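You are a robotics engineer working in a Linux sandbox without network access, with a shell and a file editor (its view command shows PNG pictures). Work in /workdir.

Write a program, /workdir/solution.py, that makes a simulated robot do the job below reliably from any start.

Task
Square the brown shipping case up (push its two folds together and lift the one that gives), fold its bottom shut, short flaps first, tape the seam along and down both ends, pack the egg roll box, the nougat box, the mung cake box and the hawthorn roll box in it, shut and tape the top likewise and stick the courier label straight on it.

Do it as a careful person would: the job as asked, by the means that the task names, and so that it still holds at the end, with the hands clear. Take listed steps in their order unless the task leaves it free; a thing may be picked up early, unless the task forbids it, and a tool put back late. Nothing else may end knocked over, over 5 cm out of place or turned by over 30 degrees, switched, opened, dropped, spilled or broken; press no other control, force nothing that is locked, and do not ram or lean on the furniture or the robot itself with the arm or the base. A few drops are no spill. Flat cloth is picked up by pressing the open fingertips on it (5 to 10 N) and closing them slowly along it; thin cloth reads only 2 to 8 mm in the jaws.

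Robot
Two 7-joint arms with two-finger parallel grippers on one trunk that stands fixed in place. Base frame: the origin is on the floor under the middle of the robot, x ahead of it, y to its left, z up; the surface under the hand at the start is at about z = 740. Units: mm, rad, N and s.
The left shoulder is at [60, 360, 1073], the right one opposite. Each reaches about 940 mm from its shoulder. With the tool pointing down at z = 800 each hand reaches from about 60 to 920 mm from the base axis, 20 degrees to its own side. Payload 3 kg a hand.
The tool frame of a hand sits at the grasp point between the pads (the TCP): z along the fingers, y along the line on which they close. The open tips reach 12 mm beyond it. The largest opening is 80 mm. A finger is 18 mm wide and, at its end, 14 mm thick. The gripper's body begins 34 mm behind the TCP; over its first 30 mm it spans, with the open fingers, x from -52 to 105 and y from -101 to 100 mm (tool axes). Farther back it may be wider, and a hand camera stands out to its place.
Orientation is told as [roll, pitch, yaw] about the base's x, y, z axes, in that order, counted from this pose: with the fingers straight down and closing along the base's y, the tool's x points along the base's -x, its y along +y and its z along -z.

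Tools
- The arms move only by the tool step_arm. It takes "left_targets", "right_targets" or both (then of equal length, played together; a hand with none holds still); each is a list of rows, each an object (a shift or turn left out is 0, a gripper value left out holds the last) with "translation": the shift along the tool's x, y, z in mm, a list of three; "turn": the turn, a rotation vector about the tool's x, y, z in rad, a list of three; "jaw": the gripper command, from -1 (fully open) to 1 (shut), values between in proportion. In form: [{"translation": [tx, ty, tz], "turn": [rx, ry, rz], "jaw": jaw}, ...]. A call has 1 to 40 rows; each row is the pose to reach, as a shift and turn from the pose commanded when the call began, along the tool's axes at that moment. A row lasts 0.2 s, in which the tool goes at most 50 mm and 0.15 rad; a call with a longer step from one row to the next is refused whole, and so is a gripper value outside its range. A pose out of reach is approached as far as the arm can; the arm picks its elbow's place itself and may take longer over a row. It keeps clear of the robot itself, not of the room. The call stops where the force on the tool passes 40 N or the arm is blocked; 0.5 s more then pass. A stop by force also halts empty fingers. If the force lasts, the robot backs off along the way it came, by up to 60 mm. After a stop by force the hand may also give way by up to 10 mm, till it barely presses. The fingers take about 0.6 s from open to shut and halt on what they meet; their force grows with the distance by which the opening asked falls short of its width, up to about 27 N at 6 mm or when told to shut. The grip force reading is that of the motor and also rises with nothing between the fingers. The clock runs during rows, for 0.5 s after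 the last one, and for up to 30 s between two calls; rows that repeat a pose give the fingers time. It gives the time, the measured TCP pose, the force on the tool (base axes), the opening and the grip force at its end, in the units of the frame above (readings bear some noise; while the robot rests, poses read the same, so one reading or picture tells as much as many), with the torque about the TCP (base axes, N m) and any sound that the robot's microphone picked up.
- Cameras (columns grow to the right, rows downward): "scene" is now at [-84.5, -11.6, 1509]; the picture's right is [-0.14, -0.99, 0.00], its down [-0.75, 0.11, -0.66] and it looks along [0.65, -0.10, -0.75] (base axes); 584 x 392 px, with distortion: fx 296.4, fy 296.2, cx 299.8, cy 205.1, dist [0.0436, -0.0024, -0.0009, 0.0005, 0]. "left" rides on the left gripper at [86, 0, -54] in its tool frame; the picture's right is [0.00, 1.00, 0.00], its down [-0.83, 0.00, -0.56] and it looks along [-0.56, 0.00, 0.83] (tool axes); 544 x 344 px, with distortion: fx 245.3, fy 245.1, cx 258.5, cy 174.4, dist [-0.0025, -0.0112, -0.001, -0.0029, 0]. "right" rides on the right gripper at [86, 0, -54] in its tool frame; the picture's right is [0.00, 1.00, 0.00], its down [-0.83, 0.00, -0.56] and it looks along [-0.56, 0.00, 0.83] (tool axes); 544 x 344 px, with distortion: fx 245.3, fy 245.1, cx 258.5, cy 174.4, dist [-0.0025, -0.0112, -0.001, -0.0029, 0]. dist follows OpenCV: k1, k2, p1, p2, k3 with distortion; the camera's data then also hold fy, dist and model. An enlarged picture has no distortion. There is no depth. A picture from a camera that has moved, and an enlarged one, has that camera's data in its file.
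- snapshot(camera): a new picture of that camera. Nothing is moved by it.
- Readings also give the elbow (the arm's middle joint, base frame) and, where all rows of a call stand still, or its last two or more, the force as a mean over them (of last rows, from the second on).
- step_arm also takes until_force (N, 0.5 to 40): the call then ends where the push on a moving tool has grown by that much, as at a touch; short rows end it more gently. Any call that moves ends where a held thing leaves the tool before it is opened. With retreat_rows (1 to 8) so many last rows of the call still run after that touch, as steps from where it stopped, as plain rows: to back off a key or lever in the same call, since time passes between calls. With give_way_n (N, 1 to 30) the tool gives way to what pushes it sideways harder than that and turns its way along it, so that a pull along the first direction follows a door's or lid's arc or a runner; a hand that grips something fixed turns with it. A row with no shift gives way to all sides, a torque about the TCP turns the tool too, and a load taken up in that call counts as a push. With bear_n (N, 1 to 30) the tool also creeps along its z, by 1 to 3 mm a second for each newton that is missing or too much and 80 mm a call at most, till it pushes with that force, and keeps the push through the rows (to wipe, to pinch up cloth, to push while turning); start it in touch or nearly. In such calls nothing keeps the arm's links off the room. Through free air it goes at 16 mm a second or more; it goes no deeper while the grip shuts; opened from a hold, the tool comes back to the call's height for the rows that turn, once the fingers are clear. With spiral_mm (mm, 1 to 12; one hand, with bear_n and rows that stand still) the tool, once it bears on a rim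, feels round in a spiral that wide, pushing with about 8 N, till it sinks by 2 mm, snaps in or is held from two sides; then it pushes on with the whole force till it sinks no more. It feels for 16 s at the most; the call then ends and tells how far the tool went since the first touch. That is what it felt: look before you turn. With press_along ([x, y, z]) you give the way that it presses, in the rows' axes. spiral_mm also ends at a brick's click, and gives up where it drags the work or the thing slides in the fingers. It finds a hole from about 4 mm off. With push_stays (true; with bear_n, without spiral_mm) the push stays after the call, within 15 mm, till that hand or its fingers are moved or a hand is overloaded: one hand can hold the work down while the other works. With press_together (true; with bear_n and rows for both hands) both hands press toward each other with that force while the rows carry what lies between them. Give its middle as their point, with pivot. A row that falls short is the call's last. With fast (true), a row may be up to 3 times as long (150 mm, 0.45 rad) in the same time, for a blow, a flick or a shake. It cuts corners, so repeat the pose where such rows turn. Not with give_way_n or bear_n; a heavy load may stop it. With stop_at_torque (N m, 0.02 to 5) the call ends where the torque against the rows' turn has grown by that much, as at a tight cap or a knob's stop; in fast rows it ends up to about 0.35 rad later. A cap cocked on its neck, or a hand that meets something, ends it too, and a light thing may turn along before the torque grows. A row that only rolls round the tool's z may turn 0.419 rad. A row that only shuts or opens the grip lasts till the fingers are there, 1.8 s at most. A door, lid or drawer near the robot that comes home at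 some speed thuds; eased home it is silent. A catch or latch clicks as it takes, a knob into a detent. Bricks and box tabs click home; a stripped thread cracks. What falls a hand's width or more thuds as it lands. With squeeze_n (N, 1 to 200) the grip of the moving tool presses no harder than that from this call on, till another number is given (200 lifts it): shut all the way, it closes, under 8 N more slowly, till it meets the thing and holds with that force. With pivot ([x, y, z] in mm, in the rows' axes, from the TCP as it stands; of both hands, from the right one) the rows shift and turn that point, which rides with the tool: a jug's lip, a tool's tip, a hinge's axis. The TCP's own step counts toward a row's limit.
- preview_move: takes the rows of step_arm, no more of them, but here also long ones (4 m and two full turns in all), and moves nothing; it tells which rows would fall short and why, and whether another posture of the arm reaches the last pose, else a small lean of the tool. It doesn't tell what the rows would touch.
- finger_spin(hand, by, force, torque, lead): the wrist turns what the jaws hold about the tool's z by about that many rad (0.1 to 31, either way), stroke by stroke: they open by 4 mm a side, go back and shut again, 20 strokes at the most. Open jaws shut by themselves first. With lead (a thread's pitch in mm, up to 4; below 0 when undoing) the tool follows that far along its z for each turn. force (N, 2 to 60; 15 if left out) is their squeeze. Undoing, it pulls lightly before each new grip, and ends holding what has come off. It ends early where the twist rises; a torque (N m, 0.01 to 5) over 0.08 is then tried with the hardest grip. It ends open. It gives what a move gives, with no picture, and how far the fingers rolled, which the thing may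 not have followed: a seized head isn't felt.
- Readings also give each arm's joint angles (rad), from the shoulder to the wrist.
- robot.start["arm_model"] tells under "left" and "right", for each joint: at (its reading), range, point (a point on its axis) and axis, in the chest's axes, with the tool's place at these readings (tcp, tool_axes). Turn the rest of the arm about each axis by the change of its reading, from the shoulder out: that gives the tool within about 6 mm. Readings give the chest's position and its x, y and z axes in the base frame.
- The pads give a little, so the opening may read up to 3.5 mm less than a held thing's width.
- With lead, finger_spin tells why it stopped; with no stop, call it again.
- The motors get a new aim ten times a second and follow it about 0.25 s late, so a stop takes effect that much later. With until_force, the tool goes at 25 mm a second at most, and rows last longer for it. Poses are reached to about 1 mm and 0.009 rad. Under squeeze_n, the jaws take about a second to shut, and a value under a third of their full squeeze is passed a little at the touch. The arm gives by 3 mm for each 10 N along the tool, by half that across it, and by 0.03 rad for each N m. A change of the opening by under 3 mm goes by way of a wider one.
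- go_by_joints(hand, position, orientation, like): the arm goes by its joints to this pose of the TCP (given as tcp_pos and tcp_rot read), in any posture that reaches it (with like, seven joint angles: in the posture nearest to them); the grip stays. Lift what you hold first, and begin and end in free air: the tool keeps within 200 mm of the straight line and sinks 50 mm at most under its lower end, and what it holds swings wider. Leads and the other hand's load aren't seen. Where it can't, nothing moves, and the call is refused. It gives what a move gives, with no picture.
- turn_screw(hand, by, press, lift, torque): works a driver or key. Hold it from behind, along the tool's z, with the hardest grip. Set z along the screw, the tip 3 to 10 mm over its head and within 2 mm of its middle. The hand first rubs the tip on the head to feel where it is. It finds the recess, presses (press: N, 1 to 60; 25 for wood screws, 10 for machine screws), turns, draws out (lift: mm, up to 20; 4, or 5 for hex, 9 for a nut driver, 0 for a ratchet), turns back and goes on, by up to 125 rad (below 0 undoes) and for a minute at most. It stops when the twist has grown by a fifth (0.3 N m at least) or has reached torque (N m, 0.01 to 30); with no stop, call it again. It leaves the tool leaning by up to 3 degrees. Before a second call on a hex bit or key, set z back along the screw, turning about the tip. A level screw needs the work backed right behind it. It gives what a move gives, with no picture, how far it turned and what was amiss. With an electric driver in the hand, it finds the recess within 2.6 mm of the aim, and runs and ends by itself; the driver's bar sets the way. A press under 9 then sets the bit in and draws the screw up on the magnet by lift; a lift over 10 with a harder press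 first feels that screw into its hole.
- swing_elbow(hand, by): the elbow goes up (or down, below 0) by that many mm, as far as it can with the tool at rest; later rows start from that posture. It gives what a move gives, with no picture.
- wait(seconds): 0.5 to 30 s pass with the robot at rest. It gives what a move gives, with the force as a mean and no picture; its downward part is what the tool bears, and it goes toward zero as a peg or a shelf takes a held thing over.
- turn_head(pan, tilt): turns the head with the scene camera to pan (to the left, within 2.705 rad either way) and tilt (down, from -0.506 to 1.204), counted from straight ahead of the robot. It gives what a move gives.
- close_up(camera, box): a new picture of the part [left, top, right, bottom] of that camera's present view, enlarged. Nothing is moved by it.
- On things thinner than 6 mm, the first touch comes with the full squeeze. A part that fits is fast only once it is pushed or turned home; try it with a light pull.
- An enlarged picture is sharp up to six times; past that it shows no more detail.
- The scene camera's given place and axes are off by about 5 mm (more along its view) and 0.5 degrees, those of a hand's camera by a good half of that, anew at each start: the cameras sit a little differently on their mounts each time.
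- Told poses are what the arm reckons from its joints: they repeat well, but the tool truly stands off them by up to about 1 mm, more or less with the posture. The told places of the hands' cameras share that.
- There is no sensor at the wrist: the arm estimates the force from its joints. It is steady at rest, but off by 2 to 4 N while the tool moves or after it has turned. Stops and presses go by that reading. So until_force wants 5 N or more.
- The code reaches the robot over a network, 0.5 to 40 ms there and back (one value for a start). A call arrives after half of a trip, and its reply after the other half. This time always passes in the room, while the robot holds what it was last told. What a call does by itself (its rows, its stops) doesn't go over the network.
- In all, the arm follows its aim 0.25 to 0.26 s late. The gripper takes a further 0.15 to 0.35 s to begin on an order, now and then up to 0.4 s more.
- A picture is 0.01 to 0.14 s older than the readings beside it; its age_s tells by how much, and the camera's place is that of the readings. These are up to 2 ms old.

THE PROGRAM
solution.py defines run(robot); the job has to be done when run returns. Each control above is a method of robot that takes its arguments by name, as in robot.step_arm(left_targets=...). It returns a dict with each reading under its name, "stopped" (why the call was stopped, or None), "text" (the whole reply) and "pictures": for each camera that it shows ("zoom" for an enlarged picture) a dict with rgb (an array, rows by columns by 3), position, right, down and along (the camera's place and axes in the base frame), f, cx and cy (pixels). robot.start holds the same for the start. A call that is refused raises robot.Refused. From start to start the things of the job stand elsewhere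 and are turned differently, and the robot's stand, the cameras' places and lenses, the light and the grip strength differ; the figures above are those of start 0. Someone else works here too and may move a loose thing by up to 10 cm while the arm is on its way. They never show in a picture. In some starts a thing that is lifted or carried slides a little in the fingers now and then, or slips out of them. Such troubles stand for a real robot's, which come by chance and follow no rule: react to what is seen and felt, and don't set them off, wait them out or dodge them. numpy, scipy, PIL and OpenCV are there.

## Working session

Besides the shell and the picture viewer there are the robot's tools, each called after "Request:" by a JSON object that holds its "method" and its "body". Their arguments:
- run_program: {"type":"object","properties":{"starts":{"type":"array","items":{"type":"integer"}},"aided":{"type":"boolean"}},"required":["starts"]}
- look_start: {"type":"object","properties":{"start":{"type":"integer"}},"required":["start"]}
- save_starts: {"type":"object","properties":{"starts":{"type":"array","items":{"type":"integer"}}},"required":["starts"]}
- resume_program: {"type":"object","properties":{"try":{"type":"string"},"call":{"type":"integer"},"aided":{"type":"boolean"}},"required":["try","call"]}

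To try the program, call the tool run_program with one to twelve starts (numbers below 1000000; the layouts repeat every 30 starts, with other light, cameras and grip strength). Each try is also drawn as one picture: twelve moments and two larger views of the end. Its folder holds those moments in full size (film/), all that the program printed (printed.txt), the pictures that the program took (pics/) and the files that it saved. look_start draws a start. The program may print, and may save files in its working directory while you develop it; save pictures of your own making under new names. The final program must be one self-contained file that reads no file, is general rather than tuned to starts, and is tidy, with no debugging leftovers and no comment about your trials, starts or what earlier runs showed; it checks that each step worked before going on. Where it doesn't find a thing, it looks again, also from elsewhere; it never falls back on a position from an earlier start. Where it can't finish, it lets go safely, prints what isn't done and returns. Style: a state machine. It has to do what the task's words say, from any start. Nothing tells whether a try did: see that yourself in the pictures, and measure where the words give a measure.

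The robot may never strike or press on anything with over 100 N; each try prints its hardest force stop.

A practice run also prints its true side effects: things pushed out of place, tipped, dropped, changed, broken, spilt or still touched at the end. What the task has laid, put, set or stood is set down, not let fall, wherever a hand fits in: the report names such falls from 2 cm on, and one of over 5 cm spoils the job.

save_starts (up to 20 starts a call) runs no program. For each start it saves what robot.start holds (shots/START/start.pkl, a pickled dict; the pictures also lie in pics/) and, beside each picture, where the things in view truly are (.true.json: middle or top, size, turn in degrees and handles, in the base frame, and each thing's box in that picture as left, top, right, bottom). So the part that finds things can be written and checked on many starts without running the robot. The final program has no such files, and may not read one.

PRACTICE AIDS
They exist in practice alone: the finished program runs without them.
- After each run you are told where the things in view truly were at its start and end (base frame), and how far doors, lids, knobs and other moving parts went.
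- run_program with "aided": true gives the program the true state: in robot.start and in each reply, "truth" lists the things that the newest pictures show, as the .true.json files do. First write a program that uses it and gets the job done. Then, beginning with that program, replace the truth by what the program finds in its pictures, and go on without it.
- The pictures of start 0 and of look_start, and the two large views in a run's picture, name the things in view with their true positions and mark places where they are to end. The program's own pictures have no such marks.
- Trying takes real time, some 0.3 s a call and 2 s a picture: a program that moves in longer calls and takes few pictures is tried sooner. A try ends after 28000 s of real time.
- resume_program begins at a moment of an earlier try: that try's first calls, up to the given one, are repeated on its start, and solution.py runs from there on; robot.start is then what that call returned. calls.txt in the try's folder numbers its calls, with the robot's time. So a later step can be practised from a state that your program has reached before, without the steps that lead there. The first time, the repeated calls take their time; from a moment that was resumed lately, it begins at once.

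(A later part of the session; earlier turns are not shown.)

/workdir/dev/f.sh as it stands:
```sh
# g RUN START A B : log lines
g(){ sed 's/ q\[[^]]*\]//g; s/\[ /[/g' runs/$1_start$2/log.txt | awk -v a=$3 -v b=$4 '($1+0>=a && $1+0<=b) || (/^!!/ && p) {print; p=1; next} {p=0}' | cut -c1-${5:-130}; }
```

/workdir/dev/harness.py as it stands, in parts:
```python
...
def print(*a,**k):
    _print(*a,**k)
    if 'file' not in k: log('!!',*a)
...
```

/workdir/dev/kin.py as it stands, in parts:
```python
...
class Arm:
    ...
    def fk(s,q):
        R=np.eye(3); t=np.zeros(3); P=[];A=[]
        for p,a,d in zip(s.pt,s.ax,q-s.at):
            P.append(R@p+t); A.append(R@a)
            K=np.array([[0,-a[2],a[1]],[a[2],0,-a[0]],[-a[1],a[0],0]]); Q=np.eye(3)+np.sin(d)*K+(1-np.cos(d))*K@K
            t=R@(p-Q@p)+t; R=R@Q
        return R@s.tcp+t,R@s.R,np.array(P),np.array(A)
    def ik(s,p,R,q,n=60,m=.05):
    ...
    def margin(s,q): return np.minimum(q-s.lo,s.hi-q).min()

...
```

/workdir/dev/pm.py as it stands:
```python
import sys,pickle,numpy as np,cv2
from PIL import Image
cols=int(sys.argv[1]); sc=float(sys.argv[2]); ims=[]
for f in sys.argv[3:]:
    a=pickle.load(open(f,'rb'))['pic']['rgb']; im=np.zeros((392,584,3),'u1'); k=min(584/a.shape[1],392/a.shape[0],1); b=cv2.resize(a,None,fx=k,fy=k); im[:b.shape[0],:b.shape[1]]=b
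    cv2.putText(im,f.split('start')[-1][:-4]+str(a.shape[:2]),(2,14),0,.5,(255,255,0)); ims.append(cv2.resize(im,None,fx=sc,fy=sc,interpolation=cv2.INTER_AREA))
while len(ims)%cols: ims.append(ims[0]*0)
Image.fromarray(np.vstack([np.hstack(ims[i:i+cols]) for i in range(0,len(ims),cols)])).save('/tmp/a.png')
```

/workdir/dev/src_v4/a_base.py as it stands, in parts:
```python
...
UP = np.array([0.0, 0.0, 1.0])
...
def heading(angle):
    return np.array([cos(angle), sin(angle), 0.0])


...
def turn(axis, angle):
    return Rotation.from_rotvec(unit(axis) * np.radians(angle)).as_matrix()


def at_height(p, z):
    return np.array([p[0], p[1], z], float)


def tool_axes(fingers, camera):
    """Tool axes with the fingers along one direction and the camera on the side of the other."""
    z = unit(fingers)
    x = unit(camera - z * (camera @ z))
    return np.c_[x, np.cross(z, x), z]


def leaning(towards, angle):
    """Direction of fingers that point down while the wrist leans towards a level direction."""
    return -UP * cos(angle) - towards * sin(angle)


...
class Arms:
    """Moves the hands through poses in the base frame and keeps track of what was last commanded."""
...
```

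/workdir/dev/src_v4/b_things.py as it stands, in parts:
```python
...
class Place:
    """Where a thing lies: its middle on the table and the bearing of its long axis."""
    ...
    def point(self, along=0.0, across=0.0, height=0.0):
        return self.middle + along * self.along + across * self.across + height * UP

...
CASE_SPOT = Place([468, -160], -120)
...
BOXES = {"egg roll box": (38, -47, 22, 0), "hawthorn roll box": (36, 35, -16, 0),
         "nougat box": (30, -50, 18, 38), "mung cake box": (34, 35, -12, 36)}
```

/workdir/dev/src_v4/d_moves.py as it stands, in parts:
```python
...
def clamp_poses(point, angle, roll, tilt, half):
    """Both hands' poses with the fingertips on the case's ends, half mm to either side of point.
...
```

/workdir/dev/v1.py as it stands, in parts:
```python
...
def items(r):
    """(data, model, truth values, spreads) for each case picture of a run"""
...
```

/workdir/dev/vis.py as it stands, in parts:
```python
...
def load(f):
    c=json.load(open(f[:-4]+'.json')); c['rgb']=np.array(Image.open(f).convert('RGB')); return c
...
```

```bash
cd /workdir; . dev/f.sh; g 075 19 238 280 200;  g 075 7 205 341 200
```

```text
238 rest L[419.5 339.9 1040.4] F[2. -1. -1.] g79.6 
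239 SEE standing_case  [474.1 -151.7] -121.8 flaps=[-51.1 -43.7 -30.6 -27. ] err[-0.1 -0.6 0.2] [0.94] z792.0 btf=-44 fBf=90 ftf=-43 ltf=-26 rBf=90 rtf=-32 rw=88
240 SEE box hawthorn roll box [661.7 136.5] 4.8 foot=6.7 err[5.7 0.5 0.8] [0.77, 0.51] tilt0 z[748.0, 784.0]
241 pick_box L[661.6 136. 980.9] F[2. -2. -1.] g61.6 
242 close_in L[661.9 135.9 891.1] F[-0. -1. -1.] g61.6 
243 SEE box hawthorn roll box [658.8 134.9] 4.5 foot=7.5 err[2.8 -1.1 0.5] [0.91, 0.38] tilt0 z[748.0, 784.0]
244 close_in L[659.1 135.4 832. ] F[2. -1. -1.] g61.6 
245 SEE box hawthorn roll box [662. 135.4] 4.2 foot=8.4 err[6. -0.6 0.2] [0.79, 0.48] tilt0 z[748.0, 784.0]
246 pick_box L[662.3 135.6 808.2] F[2. -1. -0.] g61.6 
247 pick_box L[662.4 135.9 785.2] F[-3. 2. 2.] g61.6  STOP stopped in row 6 (left hand): the force on the tool passed its limit at 40 N (the readings are from after the stop); the commanded
248 pick_box L[662.4 135.7 785.4] F[-1. 0. 1.] g61.6 
249 rest L[420.1 339.5 1040.6] F[1. 1. 1.] g79.6 
250 rest L[420. 339.4 1040.3] F[0. 0. -0.] g79.6 
251 SEE box hawthorn roll box [661.5 136.4] 4.8 foot=6.7 err[5.5 0.4 0.8] [0.77, 0.51] tilt0 z[748.0, 784.0]
252 pick_box L[661.3 135.9 981.3] F[0. -0. -0.] g61.6 
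253 close_in L[661.6 136.7 891.7] F[1. 1. 2.] g61.6 
254 SEE box hawthorn roll box [659.1 135. ] 4.5 foot=8.3 err[3.1 -1. 0.5] [0.93, 0.36] tilt0 z[748.0, 784.0]
255 close_in L[659.1 134.5 832.3] F[-0. -0. 1.] g61.6 
256 SEE box hawthorn roll box [661.7 135.2] 4.1 foot=8.2 err[5.7 -0.8 0.1] [0.79, 0.46] tilt0 z[748.0, 784.0]
257 pick_box L[661.6 135.3 807.8] F[-0. 1. 1.] g61.6 
258 pick_box L[661.2 135.6 785.2] F[-1. -1. 3.] g61.6  STOP stopped in row 6 (left hand): the force on the tool passed its limit at 40 N (the readings are from after the stop); the commanded
259 pick_box L[661.2 135.5 785.3] F[-0. -1. 1.] g61.6 
260 rest L[420.4 339.5 1040.5] F[1. -1. 1.] g79.6 
261 rest L[420.5 339.4 1040.1] F[1. -0. 0.] g79.6 
262 SEE box hawthorn roll box [661.4 136.4] 4.9 foot=6.7 err[5.4 0.4 0.9] [0.77, 0.51] tilt0 z[748.0, 784.0]
263 pick_box L[661.5 136.4 980.3] F[1. -2. 1.] g61.6 
264 close_in L[661.6 136.2 891.1] F[-1. -1. 2.] g61.6 
265 SEE box hawthorn roll box [658.9 135.1] 4.5 foot=8.0 err[2.9 -0.9 0.5] [0.93, 0.3] tilt0 z[748.0, 784.0]
266 close_in L[659.3 135. 832.8] F[0. -0. 2.] g61.6 
267 SEE box hawthorn roll box [661.5 135.5] 4.2 foot=8.5 err[5.5 -0.5 0.2] [0.79, 0.46] tilt0 z[748.0, 784.0]
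268 pick_box L[661.4 136.1 807.3] F[-1. -1. -0.] g61.6 
269 pick_box L[662. 136. 784.2] F[0. 2. 3.] g61.6 
270 pick_box L[662. 136. 784.3] F[0. 2. 4.] g47.6 
271 pick_box L[661.2 135.7 982.6] F[1. -0. -1.] g47.6 
272 pack L[457.8 -177.3 989.8] F[2. -0. -1.] g47.6 
273 pack L[457.8 -177.9 849.8] F[2. 1. 2.] g47.6 
274 pack L[458.3 -177.4 789.6] F[-1. -1. -2.] g47.6 
275 pack L[458.3 -177.4 789.6] F[-2. -2. -2.] g55.6 
276 pack L[458.1 -177.4 989.7] F[-1. -2. -2.] g55.6 
277 MOVED hawthorn roll box [656.0, 136.0, 766.0] 4.0 -> [447.0, -185.0, 765.0] -32.0 tilt 0
277 SEE is_packed hawthorn roll box True true[447. -185. -32.] [] tilt0 z[747.0, 783.0]
278 rest L[419.7 340.1 1039.9] F[-1. -2. -2.] g79.6 
279 rest L[419.6 340. 1040. ] F[-1. -1. -3.] g79.6 
280 SEE standing_case  [473.6 -152.3] -121.8 flaps=[-50.5 -43.7 -30.5 -27.2] err[-0.5 -1.2 0.2] [0.94] z792.0 btf=-44 fBf=90 ftf=-43 ltf=-26 rBf=90 rtf=-32 rw=88
205 spread_long_flaps L[415.1 -129.2 978.8] F[2. -1. -1.] g40.0 R[520.2 -192.3 979.3] F[0. 1. -2.] g40.0 
206 spread_long_flaps L[361.5 -96.7 861. ] F[2. -0. 5.] g39.8 R[573.7 -223.8 861.4] F[-4. 3. 3.] g40.0 
207 spread_long_flaps L[383.6 -110.2 992.9] F[2. -2. -0.] g40.0 R[551.2 -211.5 992.2] F[-1. 1. -2.] g40.0 
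208 spread_short_flaps L[531.7 -52.7 960.7] F[1. -1. -0.] g50.0 R[403.2 -266.9 961.6] F[-0. 1. -1.] g50.0 
209 spread_short_flaps L[563.5 -1.8 878.5] F[-2. -3. 2.] g50.4 R[371.8 -319.7 878.6] F[1. 3. 3.] g50.2 
210 spread_short_flaps L[546.2 -29.6 974.5] F[1. -1. -0.] g50.0 R[389.1 -291.3 975.4] F[1. 1. -1.] g50.0 
211 spread_short_flaps R[491.9 -353.2 1003.9] F[-1. 2. -2.] g50.0 
212 rest L[419.8 340. 1040.3] F[0. 0. -1.] g80.0 R[430.7 -480.5 1039.8] F[0. 2. 1.] g80.0 
213 rest L[420.1 339.9 1040.1] F[0. -0. -1.] g80.0 
214 rest R[430.6 -479.6 1040.3] F[-2. 1. -0.] g80.0 
215 MOVED case [536.0, -197.0, 792.0] -121.0 -> [534.0, -201.0, 792.0] -122.0 tilt 90
215 SEE standing_case  [465.6 -163.6] -121.4 flaps=[-48.2 -43. -27.6 -31.1] err[-1.5 -0.5 0.6] [0.98] z792.0 btf=-44 bw=92 fBf=90 ftf=-44 rBf=90 rtf=-28 rw=88
216 SEE standing_case  [465.8 -163.2] -121.4 flaps=[-47.9 -43. -27.6 -31.3] err[-1.4 -0.1 0.6] [0.99] z792.0 btf=-44 bw=92 fBf=90 ftf=-44 rBf=90 rtf=-28 rw=88
217 SEE box egg roll box [514.5 72.1] 149.2 foot=5.1 err[1.5 0.1 0.2] [0.88, 0.73] tilt0 z[748.0, 786.0]
218 pick_box L[515.2 72.9 980.8] F[0. 0. 0.] g62.0 
219 close_in L[514.8 71.9 891.3] F[2. -0. 1.] g62.0 
220 SEE box egg roll box [513.5 70.2] 149.1 foot=6.7 err[0.5 -1.8 0.1] [1.0, 0.5] tilt0 z[748.0, 786.0]
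221 close_in L[513.7 70.7 833.6] F[1. 1. 4.] g62.0 
222 MOVED case [534.0, -201.0, 792.0] -122.0 -> [520.0, -232.0, 795.0] -121.0 tilt 90
222 SEE box egg roll box [512.8 70.5] 149.3 foot=7.3 err[-0.2 -1.5 0.3] [0.85, 0.44] tilt0 z[748.0, 786.0]
223 pick_box L[513. 70.4 808.6] F[0. -0. 2.] g62.0 
224 pick_box L[512.6 70.2 783.7] F[1. 0. 1.] g62.0 
225 pick_box L[513.1 70.5 784.5] F[0. -0. 2.] g45.8 
226 pick_box L[512.6 71.2 982.8] F[0. -0. -1.] g45.8 
227 pack L[487.3 -128.7 990.4] F[1. -0. -1.] g45.8 
228 pack L[486.7 -128.8 852.8] F[1. -0. -1.] g45.8 
229 pack L[486.6 -128.6 843.2] F[-0. -2. 0.] g45.8  STOP stopped in row 5 (left hand): the force on the tool changed by as much as was asked; the commanded pose now lies on the row's line
!! Setback while packing the boxes: the egg roll box does not go in.
230 put L[513.1 70.7 811.8] F[-3. -0. 0.] g45.8 
231 put L[512.9 71. 784.6] F[1. 1. -1.] g45.8  STOP stopped in row 8 (left hand): the force on the tool changed by as much as was asked; the commanded pose now lies on the row's line
232 put L[512.8 70. 784.7] F[1. 0. -1.] g61.8 
233 put L[513.4 70.5 864.7] F[2. 0. -0.] g61.8 
234 rest R[430.7 -479.7 1039.9] F[0. 1. -0.] g80.0 
235 rest R[430.7 -479.7 1039.9] F[0. 1. -1.] g80.0 
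236 let_go L[528.4 62.3 992. ] F[1. -0. -1.] g61.8 
237 rest L[420.6 340.7 1039.6] F[1. 1. -0.] g79.8 
238 rest L[419.6 339.5 1039.6] F[2. 1. -0.] g79.8 
239 MOVED case [520.0, -232.0, 795.0] -121.0 -> [513.0, -249.0, 792.0] -124.0 tilt 90
239 SEE standing_case  [447.3 -208.4] -123.8 flaps=[-48.7 -42.8 -27.6 -40. ] err[-0.2 0.4 0.2] [1.0] z792.0 btf=-43 bw=92 fBf=90 ftf=-43 rBf=90 rtf=-28 rw=88
240 reach_ends L[557.1 -44.6 832.3] F[-3. 1. 1.] g29.9 R[336.9 -372.2 831.7] F[-0. 3. 2.] g30.1 
241 clamp L[520.9 -101.1 832.2] F[6. 8. -2.] g30.1 R[376.5 -313. 831.5] F[-7. -6. 4.] g30.2 
242 carry L[533.6 -48.1 839.6] F[4. 8. -2.] g30.1 R[403.6 -269.4 838.8] F[-6. -6. 1.] g30.4 
243 carry L[534.6 -48.1 831.9] F[4. 10. 3.] g30.1 R[404.6 -269.3 831.3] F[-7. -4. 5.] g30.4 
244 release L[569.2 15.7 841.5] F[-3. 0. -0.] g29.9 R[367.2 -335.1 841.5] F[-0. 3. 2.] g30.1 
245 release L[583.6 41.4 951.7] F[-4. 1. -1.] g29.9 R[461. -413. 911.5] F[0. 3. 1.] g30.1 
246 rest L[420.1 340.2 1040.1] F[2. 0. -2.] g80.0 R[430.6 -480.1 1039.4] F[1. 1. -0.] g80.0 
247 rest L[420. 339.7 1040.3] F[2. 0. -2.] g80.0 
248 rest R[430.3 -480.3 1039.8] F[0. -1. 1.] g80.0 
249 MOVED case [513.0, -249.0, 792.0] -124.0 -> [537.0, -197.0, 792.0] -121.0 tilt 90
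249 SEE standing_case  [467.7 -160.1] -120.4 flaps=[-48.2 -42.4 -27.3 -40.4] err[-1.8 0.2 0.6] [0.98] z792.0 btf=-43 bw=92 fBf=90 ftf=-43 rBf=90 rtf=-28 rw=88
250 pack L[491.1 -118.7 989.7] F[2. 1. -0.] g62.0 
251 SEE is_packed egg roll box False true[512. 71. 149.] [] tilt0 z[748.0, 786.0]
252 rest L[420.4 339.6 1039.9] F[0. -1. -1.] g80.0 
253 rest L[420.4 339.5 1039.9] F[0. -1. -2.] g80.0 
254 SEE box egg roll box [513.6 70.7] 149.0 foot=5.3 err[1.6 -0.3 -0. ] [0.87, 0.73] tilt0 z[748.0, 786.0]
255 pick_box L[513.4 70.6 981.5] F[2. 1. 0.] g62.0 
256 close_in L[513.7 70.7 891.8] F[1. 0. 0.] g62.0 
257 SEE box egg roll box [513.4 69. ] 149.2 foot=5.7 err[1.4 -2. 0.2] [1.0, 0.5] tilt0 z[748.0, 786.0]
258 close_in L[513. 68.7 832.6] F[1. 0. 1.] g62.0 
259 MOVED case [537.0, -197.0, 792.0] -121.0 -> [528.0, -219.0, 793.0] -120.0 tilt 90
259 SEE box egg roll box [512.9 69.1] 149.3 foot=6.7 err[0.9 -1.9 0.3] [0.9, 0.46] tilt0 z[748.0, 786.0]
260 pick_box L[513. 69.1 808.5] F[1. 1. 4.] g62.0 
261 pick_box L[513.5 69.5 784.6] F[-0. 2. 2.] g62.0 
262 pick_box L[513.3 69.3 784.6] F[-0. 3. 3.] g45.7 
263 pick_box L[512.4 69.5 983.1] F[1. 0. -3.] g45.7 
264 pack L[488.3 -124.8 990.3] F[2. -0. -2.] g45.7 
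265 pack L[488.2 -124.9 852.7] F[1. 0. -1.] g45.7 
266 pack L[488.1 -124.6 836.6] F[1. -1. -1.] g45.7  STOP stopped in row 6 (left hand): the force on the tool changed by as much as was asked; the commanded pose now lies on the row's line
!! Setback while packing the boxes: the egg roll box does not go in.
267 put L[513.6 68.4 813. ] F[-1. -0. 0.] g45.7 
268 put L[514. 68.2 784.9] F[0. -0. 2.] g45.7  STOP stopped in row 8 (left hand): the force on the tool changed by as much as was asked; the commanded pose now lies on the row's line
269 put L[513.3 68.1 785.6] F[1. 0. 3.] g61.7 
270 put L[513.3 68.4 864. ] F[1. 1. -0.] g61.7 
271 rest R[430.5 -480. 1039.9] F[-0. 0. 0.] g80.0 
272 rest R[430.5 -480. 1039.9] F[0. 0. 0.] g80.0 
273 let_go L[528.6 58.5 992.1] F[1. -1. 0.] g61.7 
274 rest L[417.8 338.3 1041.5] F[-0. 0. -1.] g79.7 
275 rest L[420.3 340.3 1039.8] F[-0. -0. -1.] g79.7 
276 MOVED case [528.0, -219.0, 793.0] -120.0 -> [529.0, -231.0, 792.0] -119.0 tilt 90
276 SEE standing_case  [459.4 -196.9] -118.1 flaps=[-48.2 -42.3 -27.9 -67.5] err[-0.9 -0.3 0.9] [0.99] z792.0 btf=-43 bw=92 fBf=90 ftf=-43 rBf=90 rtf=-28 rw=88
277 reach_ends L[562.2 -3.9 831. ] F[-3. 2. -0.] g29.9 R[356.4 -389.6 831.8] F[1. 2. 1.] g30.4 
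278 clamp L[521.8 -83.4 831.7] F[1. 10. -1.] g30.1 R[399.6 -308.8 832. ] F[-6. -6. 2.] g30.5 
279 carry L[533.4 -48.1 840. ] F[3. 8. -1.] g30.0 R[404.5 -270.1 839. ] F[-6. -6. 1.] g30.5 
280 carry L[534. -47.5 831.5] F[2. 10. -0.] g30.0 R[404.7 -269.1 831.9] F[-6. -4. 5.] g30.5 
281 release L[580. 34.1 841.5] F[-4. 0. 0.] g29.9 R[356.9 -353.3 841.7] F[0. 4. 2.] g30.4 
282 release L[594.7 59.9 951.4] F[-3. 1. 0.] g29.9 R[450.6 -430.9 911.7] F[-2. 3. 1.] g30.4 
283 rest L[420.1 339.9 1039.5] F[1. -0. -1.] g80.0 R[430.2 -480.2 1040.1] F[-1. 1. 0.] g80.0 
284 rest L[419.8 339.7 1039.8] F[1. 0. -2.] g80.0 
285 rest R[430.2 -480.3 1039.9] F[-1. 0. 1.] g80.0 
286 MOVED case [529.0, -231.0, 792.0] -119.0 -> [537.0, -198.0, 792.0] -122.0 tilt 90
286 SEE standing_case  [468.9 -160.4] -121.2 flaps=[-48.3 -42.3 -27.7 -60. ] err[-1.3 -0.3 0.8] [1.0] z792.0 btf=-43 bw=92 fBf=90 ftf=-43 rBf=90 rtf=-28 rw=88
287 pack L[493.3 -119.5 990. ] F[2. 1. 0.] g62.0 
288 SEE is_packed egg roll box False true[513. 69. 149.] [] tilt0 z[748.0, 786.0]
289 rest L[419.9 339.8 1040.1] F[0. 0. -1.] g80.0 
290 rest L[419.9 339.8 1040.1] F[0. 0. -1.] g80.0 
291 SEE box egg roll box [513.7 69.3] 148.8 foot=5.2 err[0.7 0.3 -0.2] [0.88, 0.73] tilt0 z[748.0, 786.0]
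292 pick_box L[513.7 69.2 981.1] F[2. -1. 1.] g62.0 
293 close_in L[514. 69. 891.1] F[1. -0. 2.] g62.0 
294 SEE box egg roll box [513.4 67.3] 148.9 foot=5.9 err[0.4 -1.7 -0.1] [1.0, 0.5] tilt0 z[748.0, 786.0]
295 close_in L[513.1 67.5 831.7] F[-0. -0. 1.] g62.0 
296 MOVED case [537.0, -198.0, 792.0] -122.0 -> [531.0, -220.0, 793.0] -121.0 tilt 90
296 SEE box egg roll box [513.5 67.3] 149.0 foot=6.1 err[0.5 -1.7 0. ] [0.87, 0.46] tilt0 z[748.0, 786.0]
297 pick_box L[513.3 67.3 807.6] F[1. 1. 3.] g62.0 
298 pick_box L[513.7 66.9 783.7] F[-2. 1. 3.] g62.0 
299 pick_box L[513.6 67. 784.4] F[-1. 1. 4.] g45.6 
300 pick_box L[513.5 67.8 982.2] F[-1. -0. -1.] g45.6 
301 pack L[490.3 -125.2 990. ] F[0. 0. -1.] g45.6 
302 pack L[489.9 -126. 852.3] F[1. 0. -1.] g45.6 
303 pack L[489.6 -125.4 793.2] F[-1. -0. -1.] g45.6 
304 pack L[489.9 -125.7 792.5] F[-0. -0. -0.] g55.6 
305 pack L[489.2 -126.1 990.3] F[0. 0. -1.] g55.6 
306 MOVED egg roll box [513.0, 69.0, 767.0] 149.0 -> [493.0, -114.0, 766.0] 147.0 tilt 0
306 SEE is_packed egg roll box True true[493. -114. 147.] [] tilt0 z[747.0, 786.0]
307 rest L[419.5 339.6 1040. ] F[-1. 1. -2.] g79.6 
308 rest L[419.9 339.9 1040. ] F[-1. -0. -2.] g79.6 
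309 SEE standing_case  [463.1 -183.6] -119.4 flaps=[-47.6 -43.1 -27.9 -72.9] err[-0.8 0.8 0.6] [0.98] z793.0 btf=-43 bw=92 fBf=90 ftf=-43 rBf=90 rtf=-28 rw=88
310 reach_ends L[571.4 8.7 832.4] F[-6. 1. -1.] g30.4 R[354.6 -375.8 831.9] F[0. 1. 1.] g29.9 
311 clamp L[528.3 -71.4 831.8] F[1. 10. -2.] g30.4 R[400.7 -293.7 831.4] F[-8. -7. 2.] g30.1 
312 carry L[533.9 -48.3 839.2] F[0. 9. -2.] g30.4 R[404.6 -269.9 839.6] F[-7. -7. 1.] g30.1 
313 carry L[533.8 -48.5 831.9] F[1. 9. -0.] g30.4 R[404.4 -270. 831.3] F[-7. -6. 3.] g30.1 
314 release L[581.4 35.8 842.3] F[-5. 0. -1.] g30.4 R[355.7 -355.3 842.1] F[0. 4. 1.] g29.9 
315 release L[595.6 61.9 951.9] F[-4. -1. -3.] g30.4 R[448.7 -433.4 912. ] F[-1. 4. 1.] g29.9 
316 rest L[420. 339.9 1039.4] F[-2. -0. -1.] g79.9 R[430.5 -479.5 1039.9] F[-1. 2. 0.] g79.6 
317 rest L[420.1 339.6 1039.6] F[-2. 0. -1.] g79.9 
318 rest R[430.3 -480. 1039.8] F[-0. 2. 0.] g79.6 
319 MOVED case [532.0, -220.0, 793.0] -120.0 -> [537.0, -198.0, 793.0] -121.0 tilt 90
319 MOVED egg roll box [493.0, -114.0, 766.0] 147.0 -> [501.0, -91.0, 767.0] 145.0 tilt 0
319 SEE standing_case  [468.5 -160.2] -121.0 flaps=[-46.2 -43.3 -27.5 -60.2] err[-1. 1.1 0. ] [0.99] z793.0 btf=-43 fBf=90 ftf=-43 ltf=-57 rBf=90 rtf=-28 rw=88
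320 pack L[449.9 -190.5 990.3] F[-2. -0. -0.] g61.9 
321 SEE is_packed hawthorn roll box False true[462. 207. 148.] [] tilt0 z[748.0, 784.0]
322 rest L[419.5 340.2 1039.6] F[-1. -0. -2.] g79.9 
323 rest L[419.9 339.9 1039.8] F[-0. -0. -2.] g79.9 
324 SEE box hawthorn roll box [462.3 207.8] 147.8 foot=5.3 err[0.3 0.8 -0.2] [0.98, 0.82] tilt0 z[748.0, 784.0]
325 pick_box L[461.9 207.3 979.2] F[-0. -0. -1.] g61.9 
326 close_in L[462.2 207.3 889. ] F[-0. -2. -0.] g61.9 
327 SEE box hawthorn roll box [462.3 205.7] 148.0 foot=9.6 err[0.3 -1.3 -0. ] [0.79, 0.43] tilt0 z[748.0, 784.0]
328 close_in L[462.4 204.9 832.6] F[-1. -1. -1.] g61.9 
329 SEE box hawthorn roll box [462.8 205.9] 148.7 foot=5.4 err[0.8 -1.1 0.7] [0.9, 0.45] tilt0 z[748.0, 784.0]
330 pick_box L[462.9 205.3 804.7] F[-0. -1. 0.] g61.9 
331 pick_box L[462.7 205.5 780. ] F[-1. 1. -1.] g61.9 
332 pick_box L[462.9 205.4 780. ] F[-1. 2. 1.] g47.6 
333 pick_box L[462.2 206. 979.3] F[-1. 0. -2.] g47.6 
334 pack L[453.4 -186.8 989.6] F[-1. -0. -2.] g47.6 
335 pack L[452.6 -186.3 849.8] F[-1. -1. -1.] g47.6 
336 pack L[452.8 -186.4 789.7] F[1. -0. -1.] g47.6 
337 pack L[452.8 -186.4 789.7] F[0. -1. -1.] g56.6 
338 pack L[453.1 -185.8 990.4] F[-0. 1. -1.] g56.6 
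339 MOVED hawthorn roll box [462.0, 207.0, 766.0] 148.0 -> [447.0, -194.0, 765.0] 149.0 tilt 0
339 SEE is_packed hawthorn roll box True true[447. -194. 149.] [] tilt0 z[747.0, 784.0]
340 rest L[419.8 340.3 1039.9] F[2. 1. -2.] g79.6 
341 rest L[420.2 339.9 1040.1] F[1. 1. -1.] g79.6 
```

```bash
cd /workdir; python3 dev/pm.py 3 1 runs/075_start19/d240*.pkl runs/075_start19/d243*.pkl runs/075_start19/d245*.pkl; python3 - <<'E'
import pickle,glob,json,numpy as np
for s in range(20):
    T={}
    for f in glob.glob(f'/workdir/shots/{s}/pics/*.true.json'):
        j=json.load(open(f)); j=j if isinstance(j,list) else j.get('things',j)
        for t in j: T[t['name']]=t
    if s==19: print({k:(t.get('centre'),t.get('size'),t.get('yaw')) for k,t in T.items() if not k.startswith('case')})
    o=[]
    for k,t in T.items():
        if k.endswith('box'):
            d=np.array(t['centre'][:2])-[468,-160]; o.append(f"({t['centre'][0]:.0f},{t['centre'][1]:.0f},{t['yaw']:.0f}|{d@[.5,.866]:.0f},{d@[.866,-.5]:.0f})")
    print(s,*o,[ (k[:5],t['centre'][:2],t['yaw']) for k,t in T.items() if 'label' in k and 'courier' in k or 'leaf' in k])
E
```

```text
0 (613,237,-82|416,-73) (530,229,-87|368,-141) (624,119,-88|320,-4) (541,111,-83|271,-72) [('couri', [695.0, -169.0], -65.0)]
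1 (569,226,-87|385,-106) (485,226,-92|343,-178) (569,108,-93|283,-47) (485,108,-88|241,-119) [('couri', [725.0, -110.0], -82.0)]
2 (758,6,149|289,168) (805,75,144|372,174) (660,72,143|297,50) (708,141,148|381,57) [('couri', [756.0, -147.0], -98.0)]
3 (496,334,-109|442,-223) (418,365,-114|430,-306) (452,224,-115|325,-206) (374,256,-110|313,-289) [('couri', [698.0, -9.0], -80.0)]
4 (327,180,8|224,-292) (335,97,3|156,-244) (445,191,2|292,-195) (452,107,7|223,-147) [('couri', [635.0, -163.0], -96.0)]
5 (652,170,-129|378,-6) (590,226,-134|395,-87) (574,82,-135|263,-29) (511,138,-130|280,-112) [('couri', [691.0, -154.0], -82.0)]
6 (805,77,-168|374,173) (792,160,-173|439,121) (688,59,-174|300,81) (676,142,-169|366,29) [('couri', [686.0, -171.0], -77.0)]
7 (513,72,149|223,-77) (560,141,144|307,-71) (415,138,143|232,-195) (462,207,148|315,-189) [('couri', [689.0, -215.0], -82.0)]
8 (610,275,59|448,-95) (679,228,54|442,-11) (676,373,53|566,-86) (746,325,58|559,-2) [('couri', [763.0, -17.0], -62.0)]
9 (605,164,88|349,-43) (688,157,83|385,32) (615,282,82|456,-94) (698,275,87|492,-18) [('couri', [824.0, -34.0], -109.0)]
10 (633,158,-145|358,-16) (589,229,-150|397,-90) (533,95,-151|253,-71) (489,166,-146|293,-145) [('couri', [678.0, -115.0], -95.0)]
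11 (665,208,-137|417,-13) (612,273,-142|447,-92) (575,133,-143|307,-54) (521,197,-138|336,-133) [('couri', [719.0, -103.0], -95.0)]
12 (466,271,-29|372,-217) (421,200,-34|288,-221) (566,209,-35|369,-100) (522,138,-30|285,-102) [('couri', [763.0, -51.0], -93.0), ('shipp', [867.0, -355.0], -95.0)]
13 (628,230,127|418,-56) (698,277,122|493,-19) (563,328,121|470,-162) (632,375,126|545,-125) [('couri', [713.0, -46.0], -95.0), ('shipp', [803.0, -383.0], -90.0)]
14 (503,123,48|263,-111) (563,63,43|241,-29) (587,206,42|376,-80) (646,146,47|354,1) [('couri', [673.0, -94.0], -91.0), ('shipp', [791.0, -431.0], -86.0)]
15 (571,351,-60|494,-166) (496,313,-65|424,-212) (624,245,-66|429,-67) (549,207,-61|358,-113) [('couri', [672.0, 4.0], -101.0), ('shipp', [796.0, -310.0], -91.0)]
16 (624,137,-135|335,-13) (568,200,-140|362,-93) (536,58,-141|223,-50) (480,121,-136|249,-130) [('couri', [662.0, -160.0], -90.0), ('shipp', [821.0, -460.0], -90.0)]
17 (593,333,9|489,-138) (602,249,4|421,-88) (710,345,3|558,-43) (719,262,8|491,6) [('couri', [712.0, -60.0], -90.0), ('shipp', [871.0, -360.0], -90.0)]
18 (659,253,-35|453,-41) (608,187,-40|371,-52) (752,180,-41|436,76) (701,114,-36|354,65) [('couri', [824.0, -168.0], -60.0)]
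{'brown shipping case': ([437.0, -72.0, 742.0], [220.0, 101.0, 4.0], -100.0), 'egg roll box': ([535.0, 216.0, 767.0], [92.0, 48.0, 38.0], 5.0), 'brown shipping case inside': (None, [208.0, 138.0], -100.0), 'nougat box': ([539.0, 132.0, 763.0], [92.0, 48.0, 30.0], 0.0), 'mung cake box': ([653.0, 220.0, 765.0], [92.0, 48.0, 34.0], -1.0), 'hawthorn roll box': ([656.0, 136.0, 766.0], [92.0, 48.0, 36.0], 4.0), 'courier label': ([670.0, 0.0, 815.0], [60.0, 90.0, 0.0], -93.0), 'brown shipping case back top flap': ([498.0, -235.0, 751.0], None, None), 'brown shipping case front top flap': ([524.0, -88.0, 742.0], None, None), 'brown shipping case left top flap': ([526.0, -52.0, 748.0], None, None), 'brown shipping case back wall': ([411.0, -220.0, 751.0], None, None), 'brown shipping case left wall': ([443.0, -38.0, 748.0], None, None), 'green order tray': ([596.0, 176.0, 746.0], [180.0, 240.0, 13.0], -88.0), 'label feeder': ([708.0, -2.0, 777.0], [120.0, 118.0, 75.0], -93.0), 'shipping case leaflet': ([808.0, -313.0, 873.0], [420.0, 193.0, 265.0], -86.0), 'red tape gun': ([513.0, -404.0, 769.0], [307.0, 125.0, 58.0], -22.0)}
19 (535,216,5|359,-130) (539,132,0|288,-85) (653,220,-1|422,-30) (656,136,4|350,15) [('couri', [670.0, 0.0], -93.0), ('shipp', [808.0, -313.0], -86.0)]
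```

View /tmp/a.png

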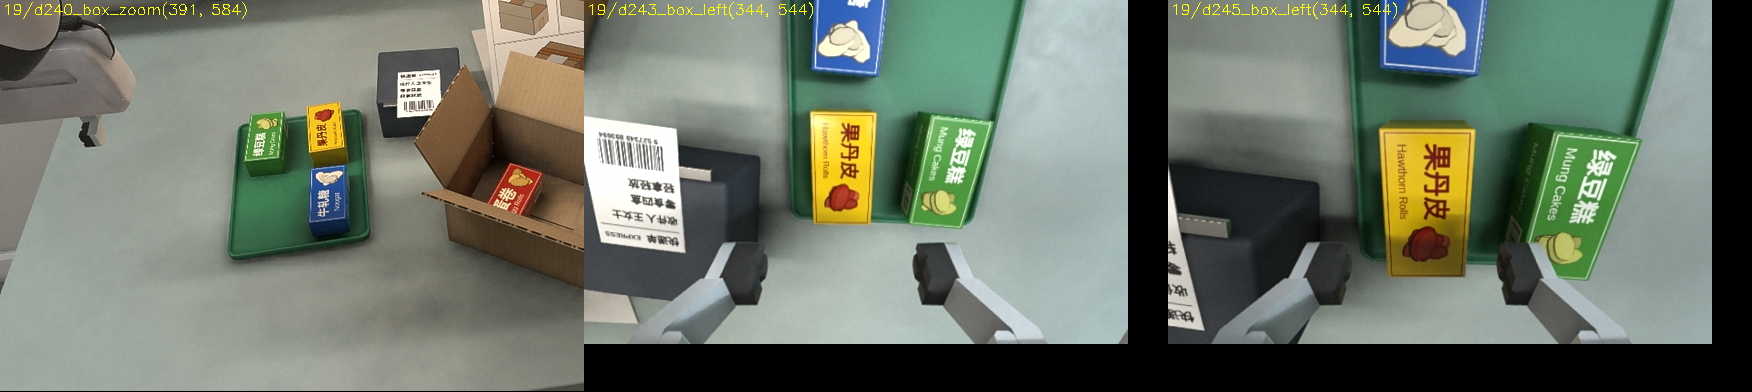

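```bash
cd /workdir; for d in runs/07[135]_start*; do awk -v d=$(basename $d) '/^== pack/{p=1} /^== shut_top/{p=0} p&&/MOVED case/{print d, $0}' $d/log.txt; done | cut -c1-120; for d in runs/07[135]_start*; do awk -v d=$(basename $d) '/^== pack/{p=1} /^== shut_top/{p=0} p&&/SEE standing/{match($0,/btf.*/); s=substr($0,RSTART)} END{print d, s}' $d/log.txt; done | sed 's/ [a-z]*Bf=[-0-9]*//g' | cut -c1-80
```

```text
075_start31 230 MOVED case [543.0, -186.0, 792.0] -122.0 -> [536.0, -197.0, 792.0] -121.0 tilt 90
075_start7 222 MOVED case [534.0, -201.0, 792.0] -122.0 -> [520.0, -232.0, 795.0] -121.0 tilt 90
075_start7 239 MOVED case [520.0, -232.0, 795.0] -121.0 -> [513.0, -249.0, 792.0] -124.0 tilt 90
075_start7 249 MOVED case [513.0, -249.0, 792.0] -124.0 -> [537.0, -197.0, 792.0] -121.0 tilt 90
075_start7 259 MOVED case [537.0, -197.0, 792.0] -121.0 -> [528.0, -219.0, 793.0] -120.0 tilt 90
075_start7 276 MOVED case [528.0, -219.0, 793.0] -120.0 -> [529.0, -231.0, 792.0] -119.0 tilt 90
075_start7 286 MOVED case [529.0, -231.0, 792.0] -119.0 -> [537.0, -198.0, 792.0] -122.0 tilt 90
075_start7 296 MOVED case [537.0, -198.0, 792.0] -122.0 -> [531.0, -220.0, 793.0] -121.0 tilt 90
075_start7 319 MOVED case [532.0, -220.0, 793.0] -120.0 -> [537.0, -198.0, 793.0] -121.0 tilt 90
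071_start1 btf=-44 bw=92 ftf=-43 rtf=-28 rw=88
071_start10 btf=-44 ftf=-44 rtf=-31 rw=90
071_start11 btf=-43 bw=92 ftf=-44 rtf=-29 rw=88
071_start12 
071_start2 btf=-44 bw=92 ftf=-44 rtf=-27 rw=88
071_start3 btf=-44 ftf=-44 ltf=-26 rtf=-32 rw=88
071_start5 btf=-44 ftf=-43 ltf=-27 rtf=-32 rw=88
071_start6 btf=-44 bw=92 ftf=-44 ltf=-27 rtf=-32 rw=88
073_start10 btf=-44 ftf=-44 rtf=-29 rw=88
073_start12 btf=-44 bw=92 ftf=-44 rtf=-27 rw=88
073_start13 btf=-43 ftf=-43 rtf=-31 rw=88
073_start14 btf=-44 ftf=-44 rtf=-32 rw=88
073_start15 
073_start16 btf=-44 bw=92 ftf=-43 rtf=-30 rw=88
073_start17 btf=-44 ftf=-44 ltf=-28 rtf=-32 rw=88
073_start2 btf=-43 bw=90 ftf=-44 ltf=-28 rtf=-31 rw=90
073_start3 btf=-44 ftf=-44 ltf=-27 rtf=-32 rw=88
073_start6 btf=-43 bw=92 ftf=-43 ltf=-31 rtf=-28 rw=88
075_start0 btf=-44 ftf=-44 rtf=-31 rw=88
075_start15 btf=-44 ftf=-44 ltf=-28 rtf=-31 rw=88
075_start18 
075_start19 btf=-44 ftf=-43 ltf=-26 rtf=-32 rw=88
075_start31 btf=-44 bw=92 ftf=-43 rtf=-33 rw=88
075_start4 btf=-44 bw=92 ftf=-44 rtf=-27 rw=88
075_start42 btf=-43 bw=92 ftf=-43 rtf=-28 rw=88
075_start7 btf=-43 ftf=-43 ltf=-57 rtf=-28 rw=88
075_start8 btf=-44 bw=92 ftf=-44 rtf=-30 rw=88
075_start9 btf=-44 bw=92 ftf=-44 rtf=-29 rw=88
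```

```bash
cd /workdir; cat > dev/r1.py <<'E'
import sys; sys.path.insert(0,'/workdir/dev')
import kin
for f in ('a_base','b_things','d_moves'): exec(open(f'/workdir/src/{f}.py').read())
def ok(A,poses,q):
    q=np.array(q,float); x,Q,_,_=A.fk(q); good=True; m=9; far=0
    for p,R,*_ in poses:
        rv=Rotation.from_matrix(Q.T@R).as_rotvec(); n=int(max(1,np.linalg.norm(p-x)/40,np.linalg.norm(rv)/.15))
        for k in range(1,n+1):
            q,o=A.ik(x+(p-x)*k/n,Q@Rotation.from_rotvec(rv*k/n).as_matrix(),q,25)
        good&=o; x,Q=p,R; m=min(m,A.margin(q)); P=A.fk(q)[2]; far=max(far,np.linalg.norm(P[5]-P[1]))
    return f"{'ok' if good else 'NO'}{far:.0f}/{m:.2f}"
if __name__=='__main__':
  for (height,aside,roll,up) in ((154,35,45,170),(154,35,45,60),(126,0,0,60),(126,0,-30,60)):
    print(height,aside,roll,up)
    for mid,ang in (((448,-226),-132),((468,-160),-120),((520,-160),-135),((520,-110),-120),((420,-220),-105),((530,-220),-120),((410,-100),-130)):
        case=Place(mid,ang)
        def poses(place,lift,half=109): return clamp_poses(place.point(0,aside,height+lift),place.angle,roll,25,half)
        w=poses(case,0,135); l,r=w['left'],w['right']
        L=[(l[0]+up*UP-(40 if up>100 else 20)*case.along-(0 if up>100 else 80)*case.across,l[1]),l,poses(case,0)['left'],poses(CASE_SPOT,0)['left']]
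        R=[(r[0]+90*UP+130*case.across+25*case.along,r[1]),r,poses(case,0)['right'],poses(CASE_SPOT,0)['right']]
        print('  ',mid,ang,ok(kin.AL,L,Arms.REST['left'][1]),ok(kin.AR,R,Arms.REST['right'][1]))
E
python3 dev/r1.py
```

```text
154 35 45 170
   (448, -226) -132 NO719/0.09 ok380/0.19
   (468, -160) -120 ok662/0.22 ok431/0.35
   (520, -160) -135 NO719/0.05 ok378/0.25
   (520, -110) -120 ok697/0.16 ok456/0.36
   (420, -220) -105 ok652/0.31 ok507/0.36
   (530, -220) -120 NO719/0.05 ok510/0.36
   (410, -100) -130 ok655/0.32 NO318/0.09
154 35 45 60
   (448, -226) -132 NO719/0.05 ok380/0.19
   (468, -160) -120 ok656/0.39 ok431/0.35
   (520, -160) -135 NO716/0.06 ok378/0.25
   (520, -110) -120 ok687/0.36 ok456/0.36
   (420, -220) -105 ok652/0.40 ok507/0.36
   (530, -220) -120 NO719/0.13 ok510/0.36
   (410, -100) -130 ok652/0.39 NO318/0.09
126 0 0 60
   (448, -226) -132 ok632/0.85 ok286/0.08
   (468, -160) -120 ok561/0.90 ok337/0.10
   (520, -160) -135 ok683/0.66 ok299/0.08
   (520, -110) -120 ok591/0.99 ok370/0.13
   (420, -220) -105 ok559/0.58 ok407/0.13
   (530, -220) -120 ok633/0.84 ok415/0.13
   (410, -100) -130 ok559/0.87 ok359/0.06
126 0 -30 60
   (448, -226) -132 ok596/0.95 ok289/0.05
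   (468, -160) -120 ok528/0.77 NO304/0.07
   (520, -160) -135 ok645/0.80 ok277/0.05
   (520, -110) -120 ok556/0.89 ok342/0.09
   (420, -220) -105 ok526/0.49 ok368/0.08
   (530, -220) -120 ok599/0.94 ok379/0.05
   (410, -100) -130 ok526/0.74 NO306/0.06
```

```bash
cd /workdir; sed -i 's/for (height,aside,roll,up) in .*/for (height,aside,roll,up) in ((140,15,20,170),(140,10,15,170),(86,0,0,170)):/; s/((448,-226),-132),/((448,-226),-132),((460,-250),-120),/' dev/r1.py; python3 dev/r1.py; cat > dev/r2.py <<'E'
import sys; sys.path.insert(0,'/workdir/dev')
from r1 import *
for mid,ang in (((468,-160),-120),((460,-250),-120),((440,-240),-120),((450,-245),-112)):
    case=Place(mid,ang); o=[]
    for name,(height,along,lean,beneath) in BOXES.items():
        tip=turn(case.across,lean); axes=tip@tool_axes(leaning(case.across,15),-case.across)
        p=case.point(along,0,50+beneath)
        o.append(ok(kin.AL,[(np.array([520,100,980.]),tool_axes(-UP,heading(150))),(at_height(p,990),axes),(p,axes)],Arms.REST['left'][1]))
    print(mid,ang,o)
E
python3 dev/r2.py
```

```text
140 15 20 170
   (448, -226) -132 ok684/0.58 NO325/0.06
   (460, -250) -120 ok630/0.62 ok418/0.22
   (468, -160) -120 ok608/0.72 ok378/0.20
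   (520, -160) -135 NO719/0.11 ok332/0.14
   (520, -110) -120 ok644/0.71 ok407/0.22
   (420, -220) -105 ok599/0.76 ok451/0.22
   (530, -220) -120 ok678/0.55 ok457/0.22
   (410, -100) -130 ok602/0.82 ok271/0.07
140 10 15 170
   (448, -226) -132 ok672/0.69 NO313/0.06
   (460, -250) -120 ok618/0.72 ok406/0.19
   (468, -160) -120 ok596/0.82 ok366/0.17
   (520, -160) -135 NO714/0.11 ok322/0.12
   (520, -110) -120 ok632/0.81 ok396/0.19
   (420, -220) -105 ok587/0.85 ok439/0.19
   (530, -220) -120 ok666/0.66 ok444/0.19
   (410, -100) -130 ok590/0.92 ok355/0.05
86 0 0 170
   (448, -226) -132 ok638/0.76 ok292/0.05
   (460, -250) -120 ok599/0.88 ok379/0.19
   (468, -160) -120 ok569/0.97 ok343/0.16
   (520, -160) -135 ok694/0.57 ok306/0.13
   (520, -110) -120 ok598/0.90 ok376/0.19
   (420, -220) -105 ok567/0.78 ok410/0.19
   (530, -220) -120 ok640/0.76 ok419/0.19
   (410, -100) -130 ok566/0.98 NO350/0.05
(468, -160) -120 ['ok656/0.79', 'ok629/0.79', 'ok649/0.79', 'ok635/0.79']
(460, -250) -120 ['NO719/0.07', 'ok692/0.59', 'ok715/0.59', 'ok699/0.64']
(440, -240) -120 ['ok704/0.60', 'ok673/0.67', 'ok696/0.71', 'ok680/0.73']
(450, -245) -112 ['ok714/0.54', 'ok676/0.66', 'ok704/0.67', 'ok684/0.70']
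```

```bash
cd /workdir; cat > dev/r3.py <<'E'
import sys; sys.path.insert(0,'/workdir/dev')
from r1 import *
import pickle,glob
level=tool_axes(-UP,-CASE_SPOT.across); p=np.array([650,-300,1080.])
a=np.array([-0.92,0.27,1.11,1.88,-0.26,1.16,0.81]); b=np.array([-1.14,0.87,1.63,1.82,-0.88,1.45,1.18])
for k in (0,.25,.5,.75,1):
    q,o=kin.AR.ik(p,level,a+(b-a)*k); print(q.round(2).tolist(),o,kin.AR.fk(q)[2][3])
E
python3 dev/r3.py; grep -h "has_moved" runs/07*/log.txt | awk '{print $4}' | sort | uniq -c; cat runs/07[135]*/log.txt | grep '^!!' | sort | uniq -c | sort -rn | cut -c1-200
```

```text
[-0.92, 0.27, 1.11, 1.88, -0.26, 1.16, 0.8] True [ 190.76 -410.05 1368.05]
[-1.05, 0.37, 1.28, 1.87, -0.38, 1.19, 0.89] True [ 196.88 -438.99 1358.8 ]
[-1.12, 0.53, 1.43, 1.85, -0.56, 1.26, 1.0] True [ 207.54 -477.77 1339.51]
[-1.14, 0.7, 1.54, 1.84, -0.73, 1.35, 1.1] True [ 221.02 -513.81 1311.94]
[-1.14, 0.87, 1.63, 1.82, -0.88, 1.45, 1.18] True [ 235.54 -541.74 1279.98]
     69 False
     14 !! REFUSED go_by_joints it found no way there; nothing moved
     12 !! Setback while packing the boxes: a move was cut short (out of reach).
      4 !! Setback while taping the bottom: the right arm finds no way to put its elbow out.
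      4 !! Setback while putting the tape gun back: the gun is not to be seen.
      4 !! Setback while folding the bottom shut: a move was cut short (out of reach).
      3 !! Setback while taping the top: the robot refused a move (it found no way there; nothing moved).
      3 !! Setback while taping the bottom: the tape did not take.
      3 !! Setback while taping the bottom: the gun is not to be seen.
      2 !! Setback while taping the top: the tape was not cut.
      2 !! Setback while taping the bottom: the tape does not run down the right end.
      2 !! Setback while taping the bottom: a move was cut short (stopped in row 8 (right hand): the held thing left the tool; the commanded pose is now the measured one).
      2 !! Setback while packing the boxes: the egg roll box does not go in.
      2 !! Not done: taping the bottom, turning the case upright, opening the top, packing the boxes, folding the top shut, taping the top, sticking the label on.
      2 !! Not done: packing the boxes, folding the top shut, taping the top, sticking the label on.
      1 !! Setback while taping the top: the tape did not take.
      1 !! Setback while taping the top: a move was cut short (stopped in row 10 (right hand): the held thing left the tool; the commanded pose is now the measured one).
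      1 !! Setback while taping the bottom: the tape was not cut.
      1 !! Setback while taping the bottom: the right elbow does not go out.
      1 !! Setback while taping the bottom: a move was cut short (stopped in row 9 (right hand): the held thing left the tool; the commanded pose is now the measured one).
      1 !! Setback while putting the tape gun back: a move was cut short (stopped in row 8 (right hand): the held thing left the tool; the commanded pose is now the measured one).
      1 !! Not done: putting the tape gun back.
      1 !! Not done: folding the bottom shut, taping the bottom, turning the case upright, opening the top, packing the boxes, folding the top shut, taping the top, sticking the label on.
```

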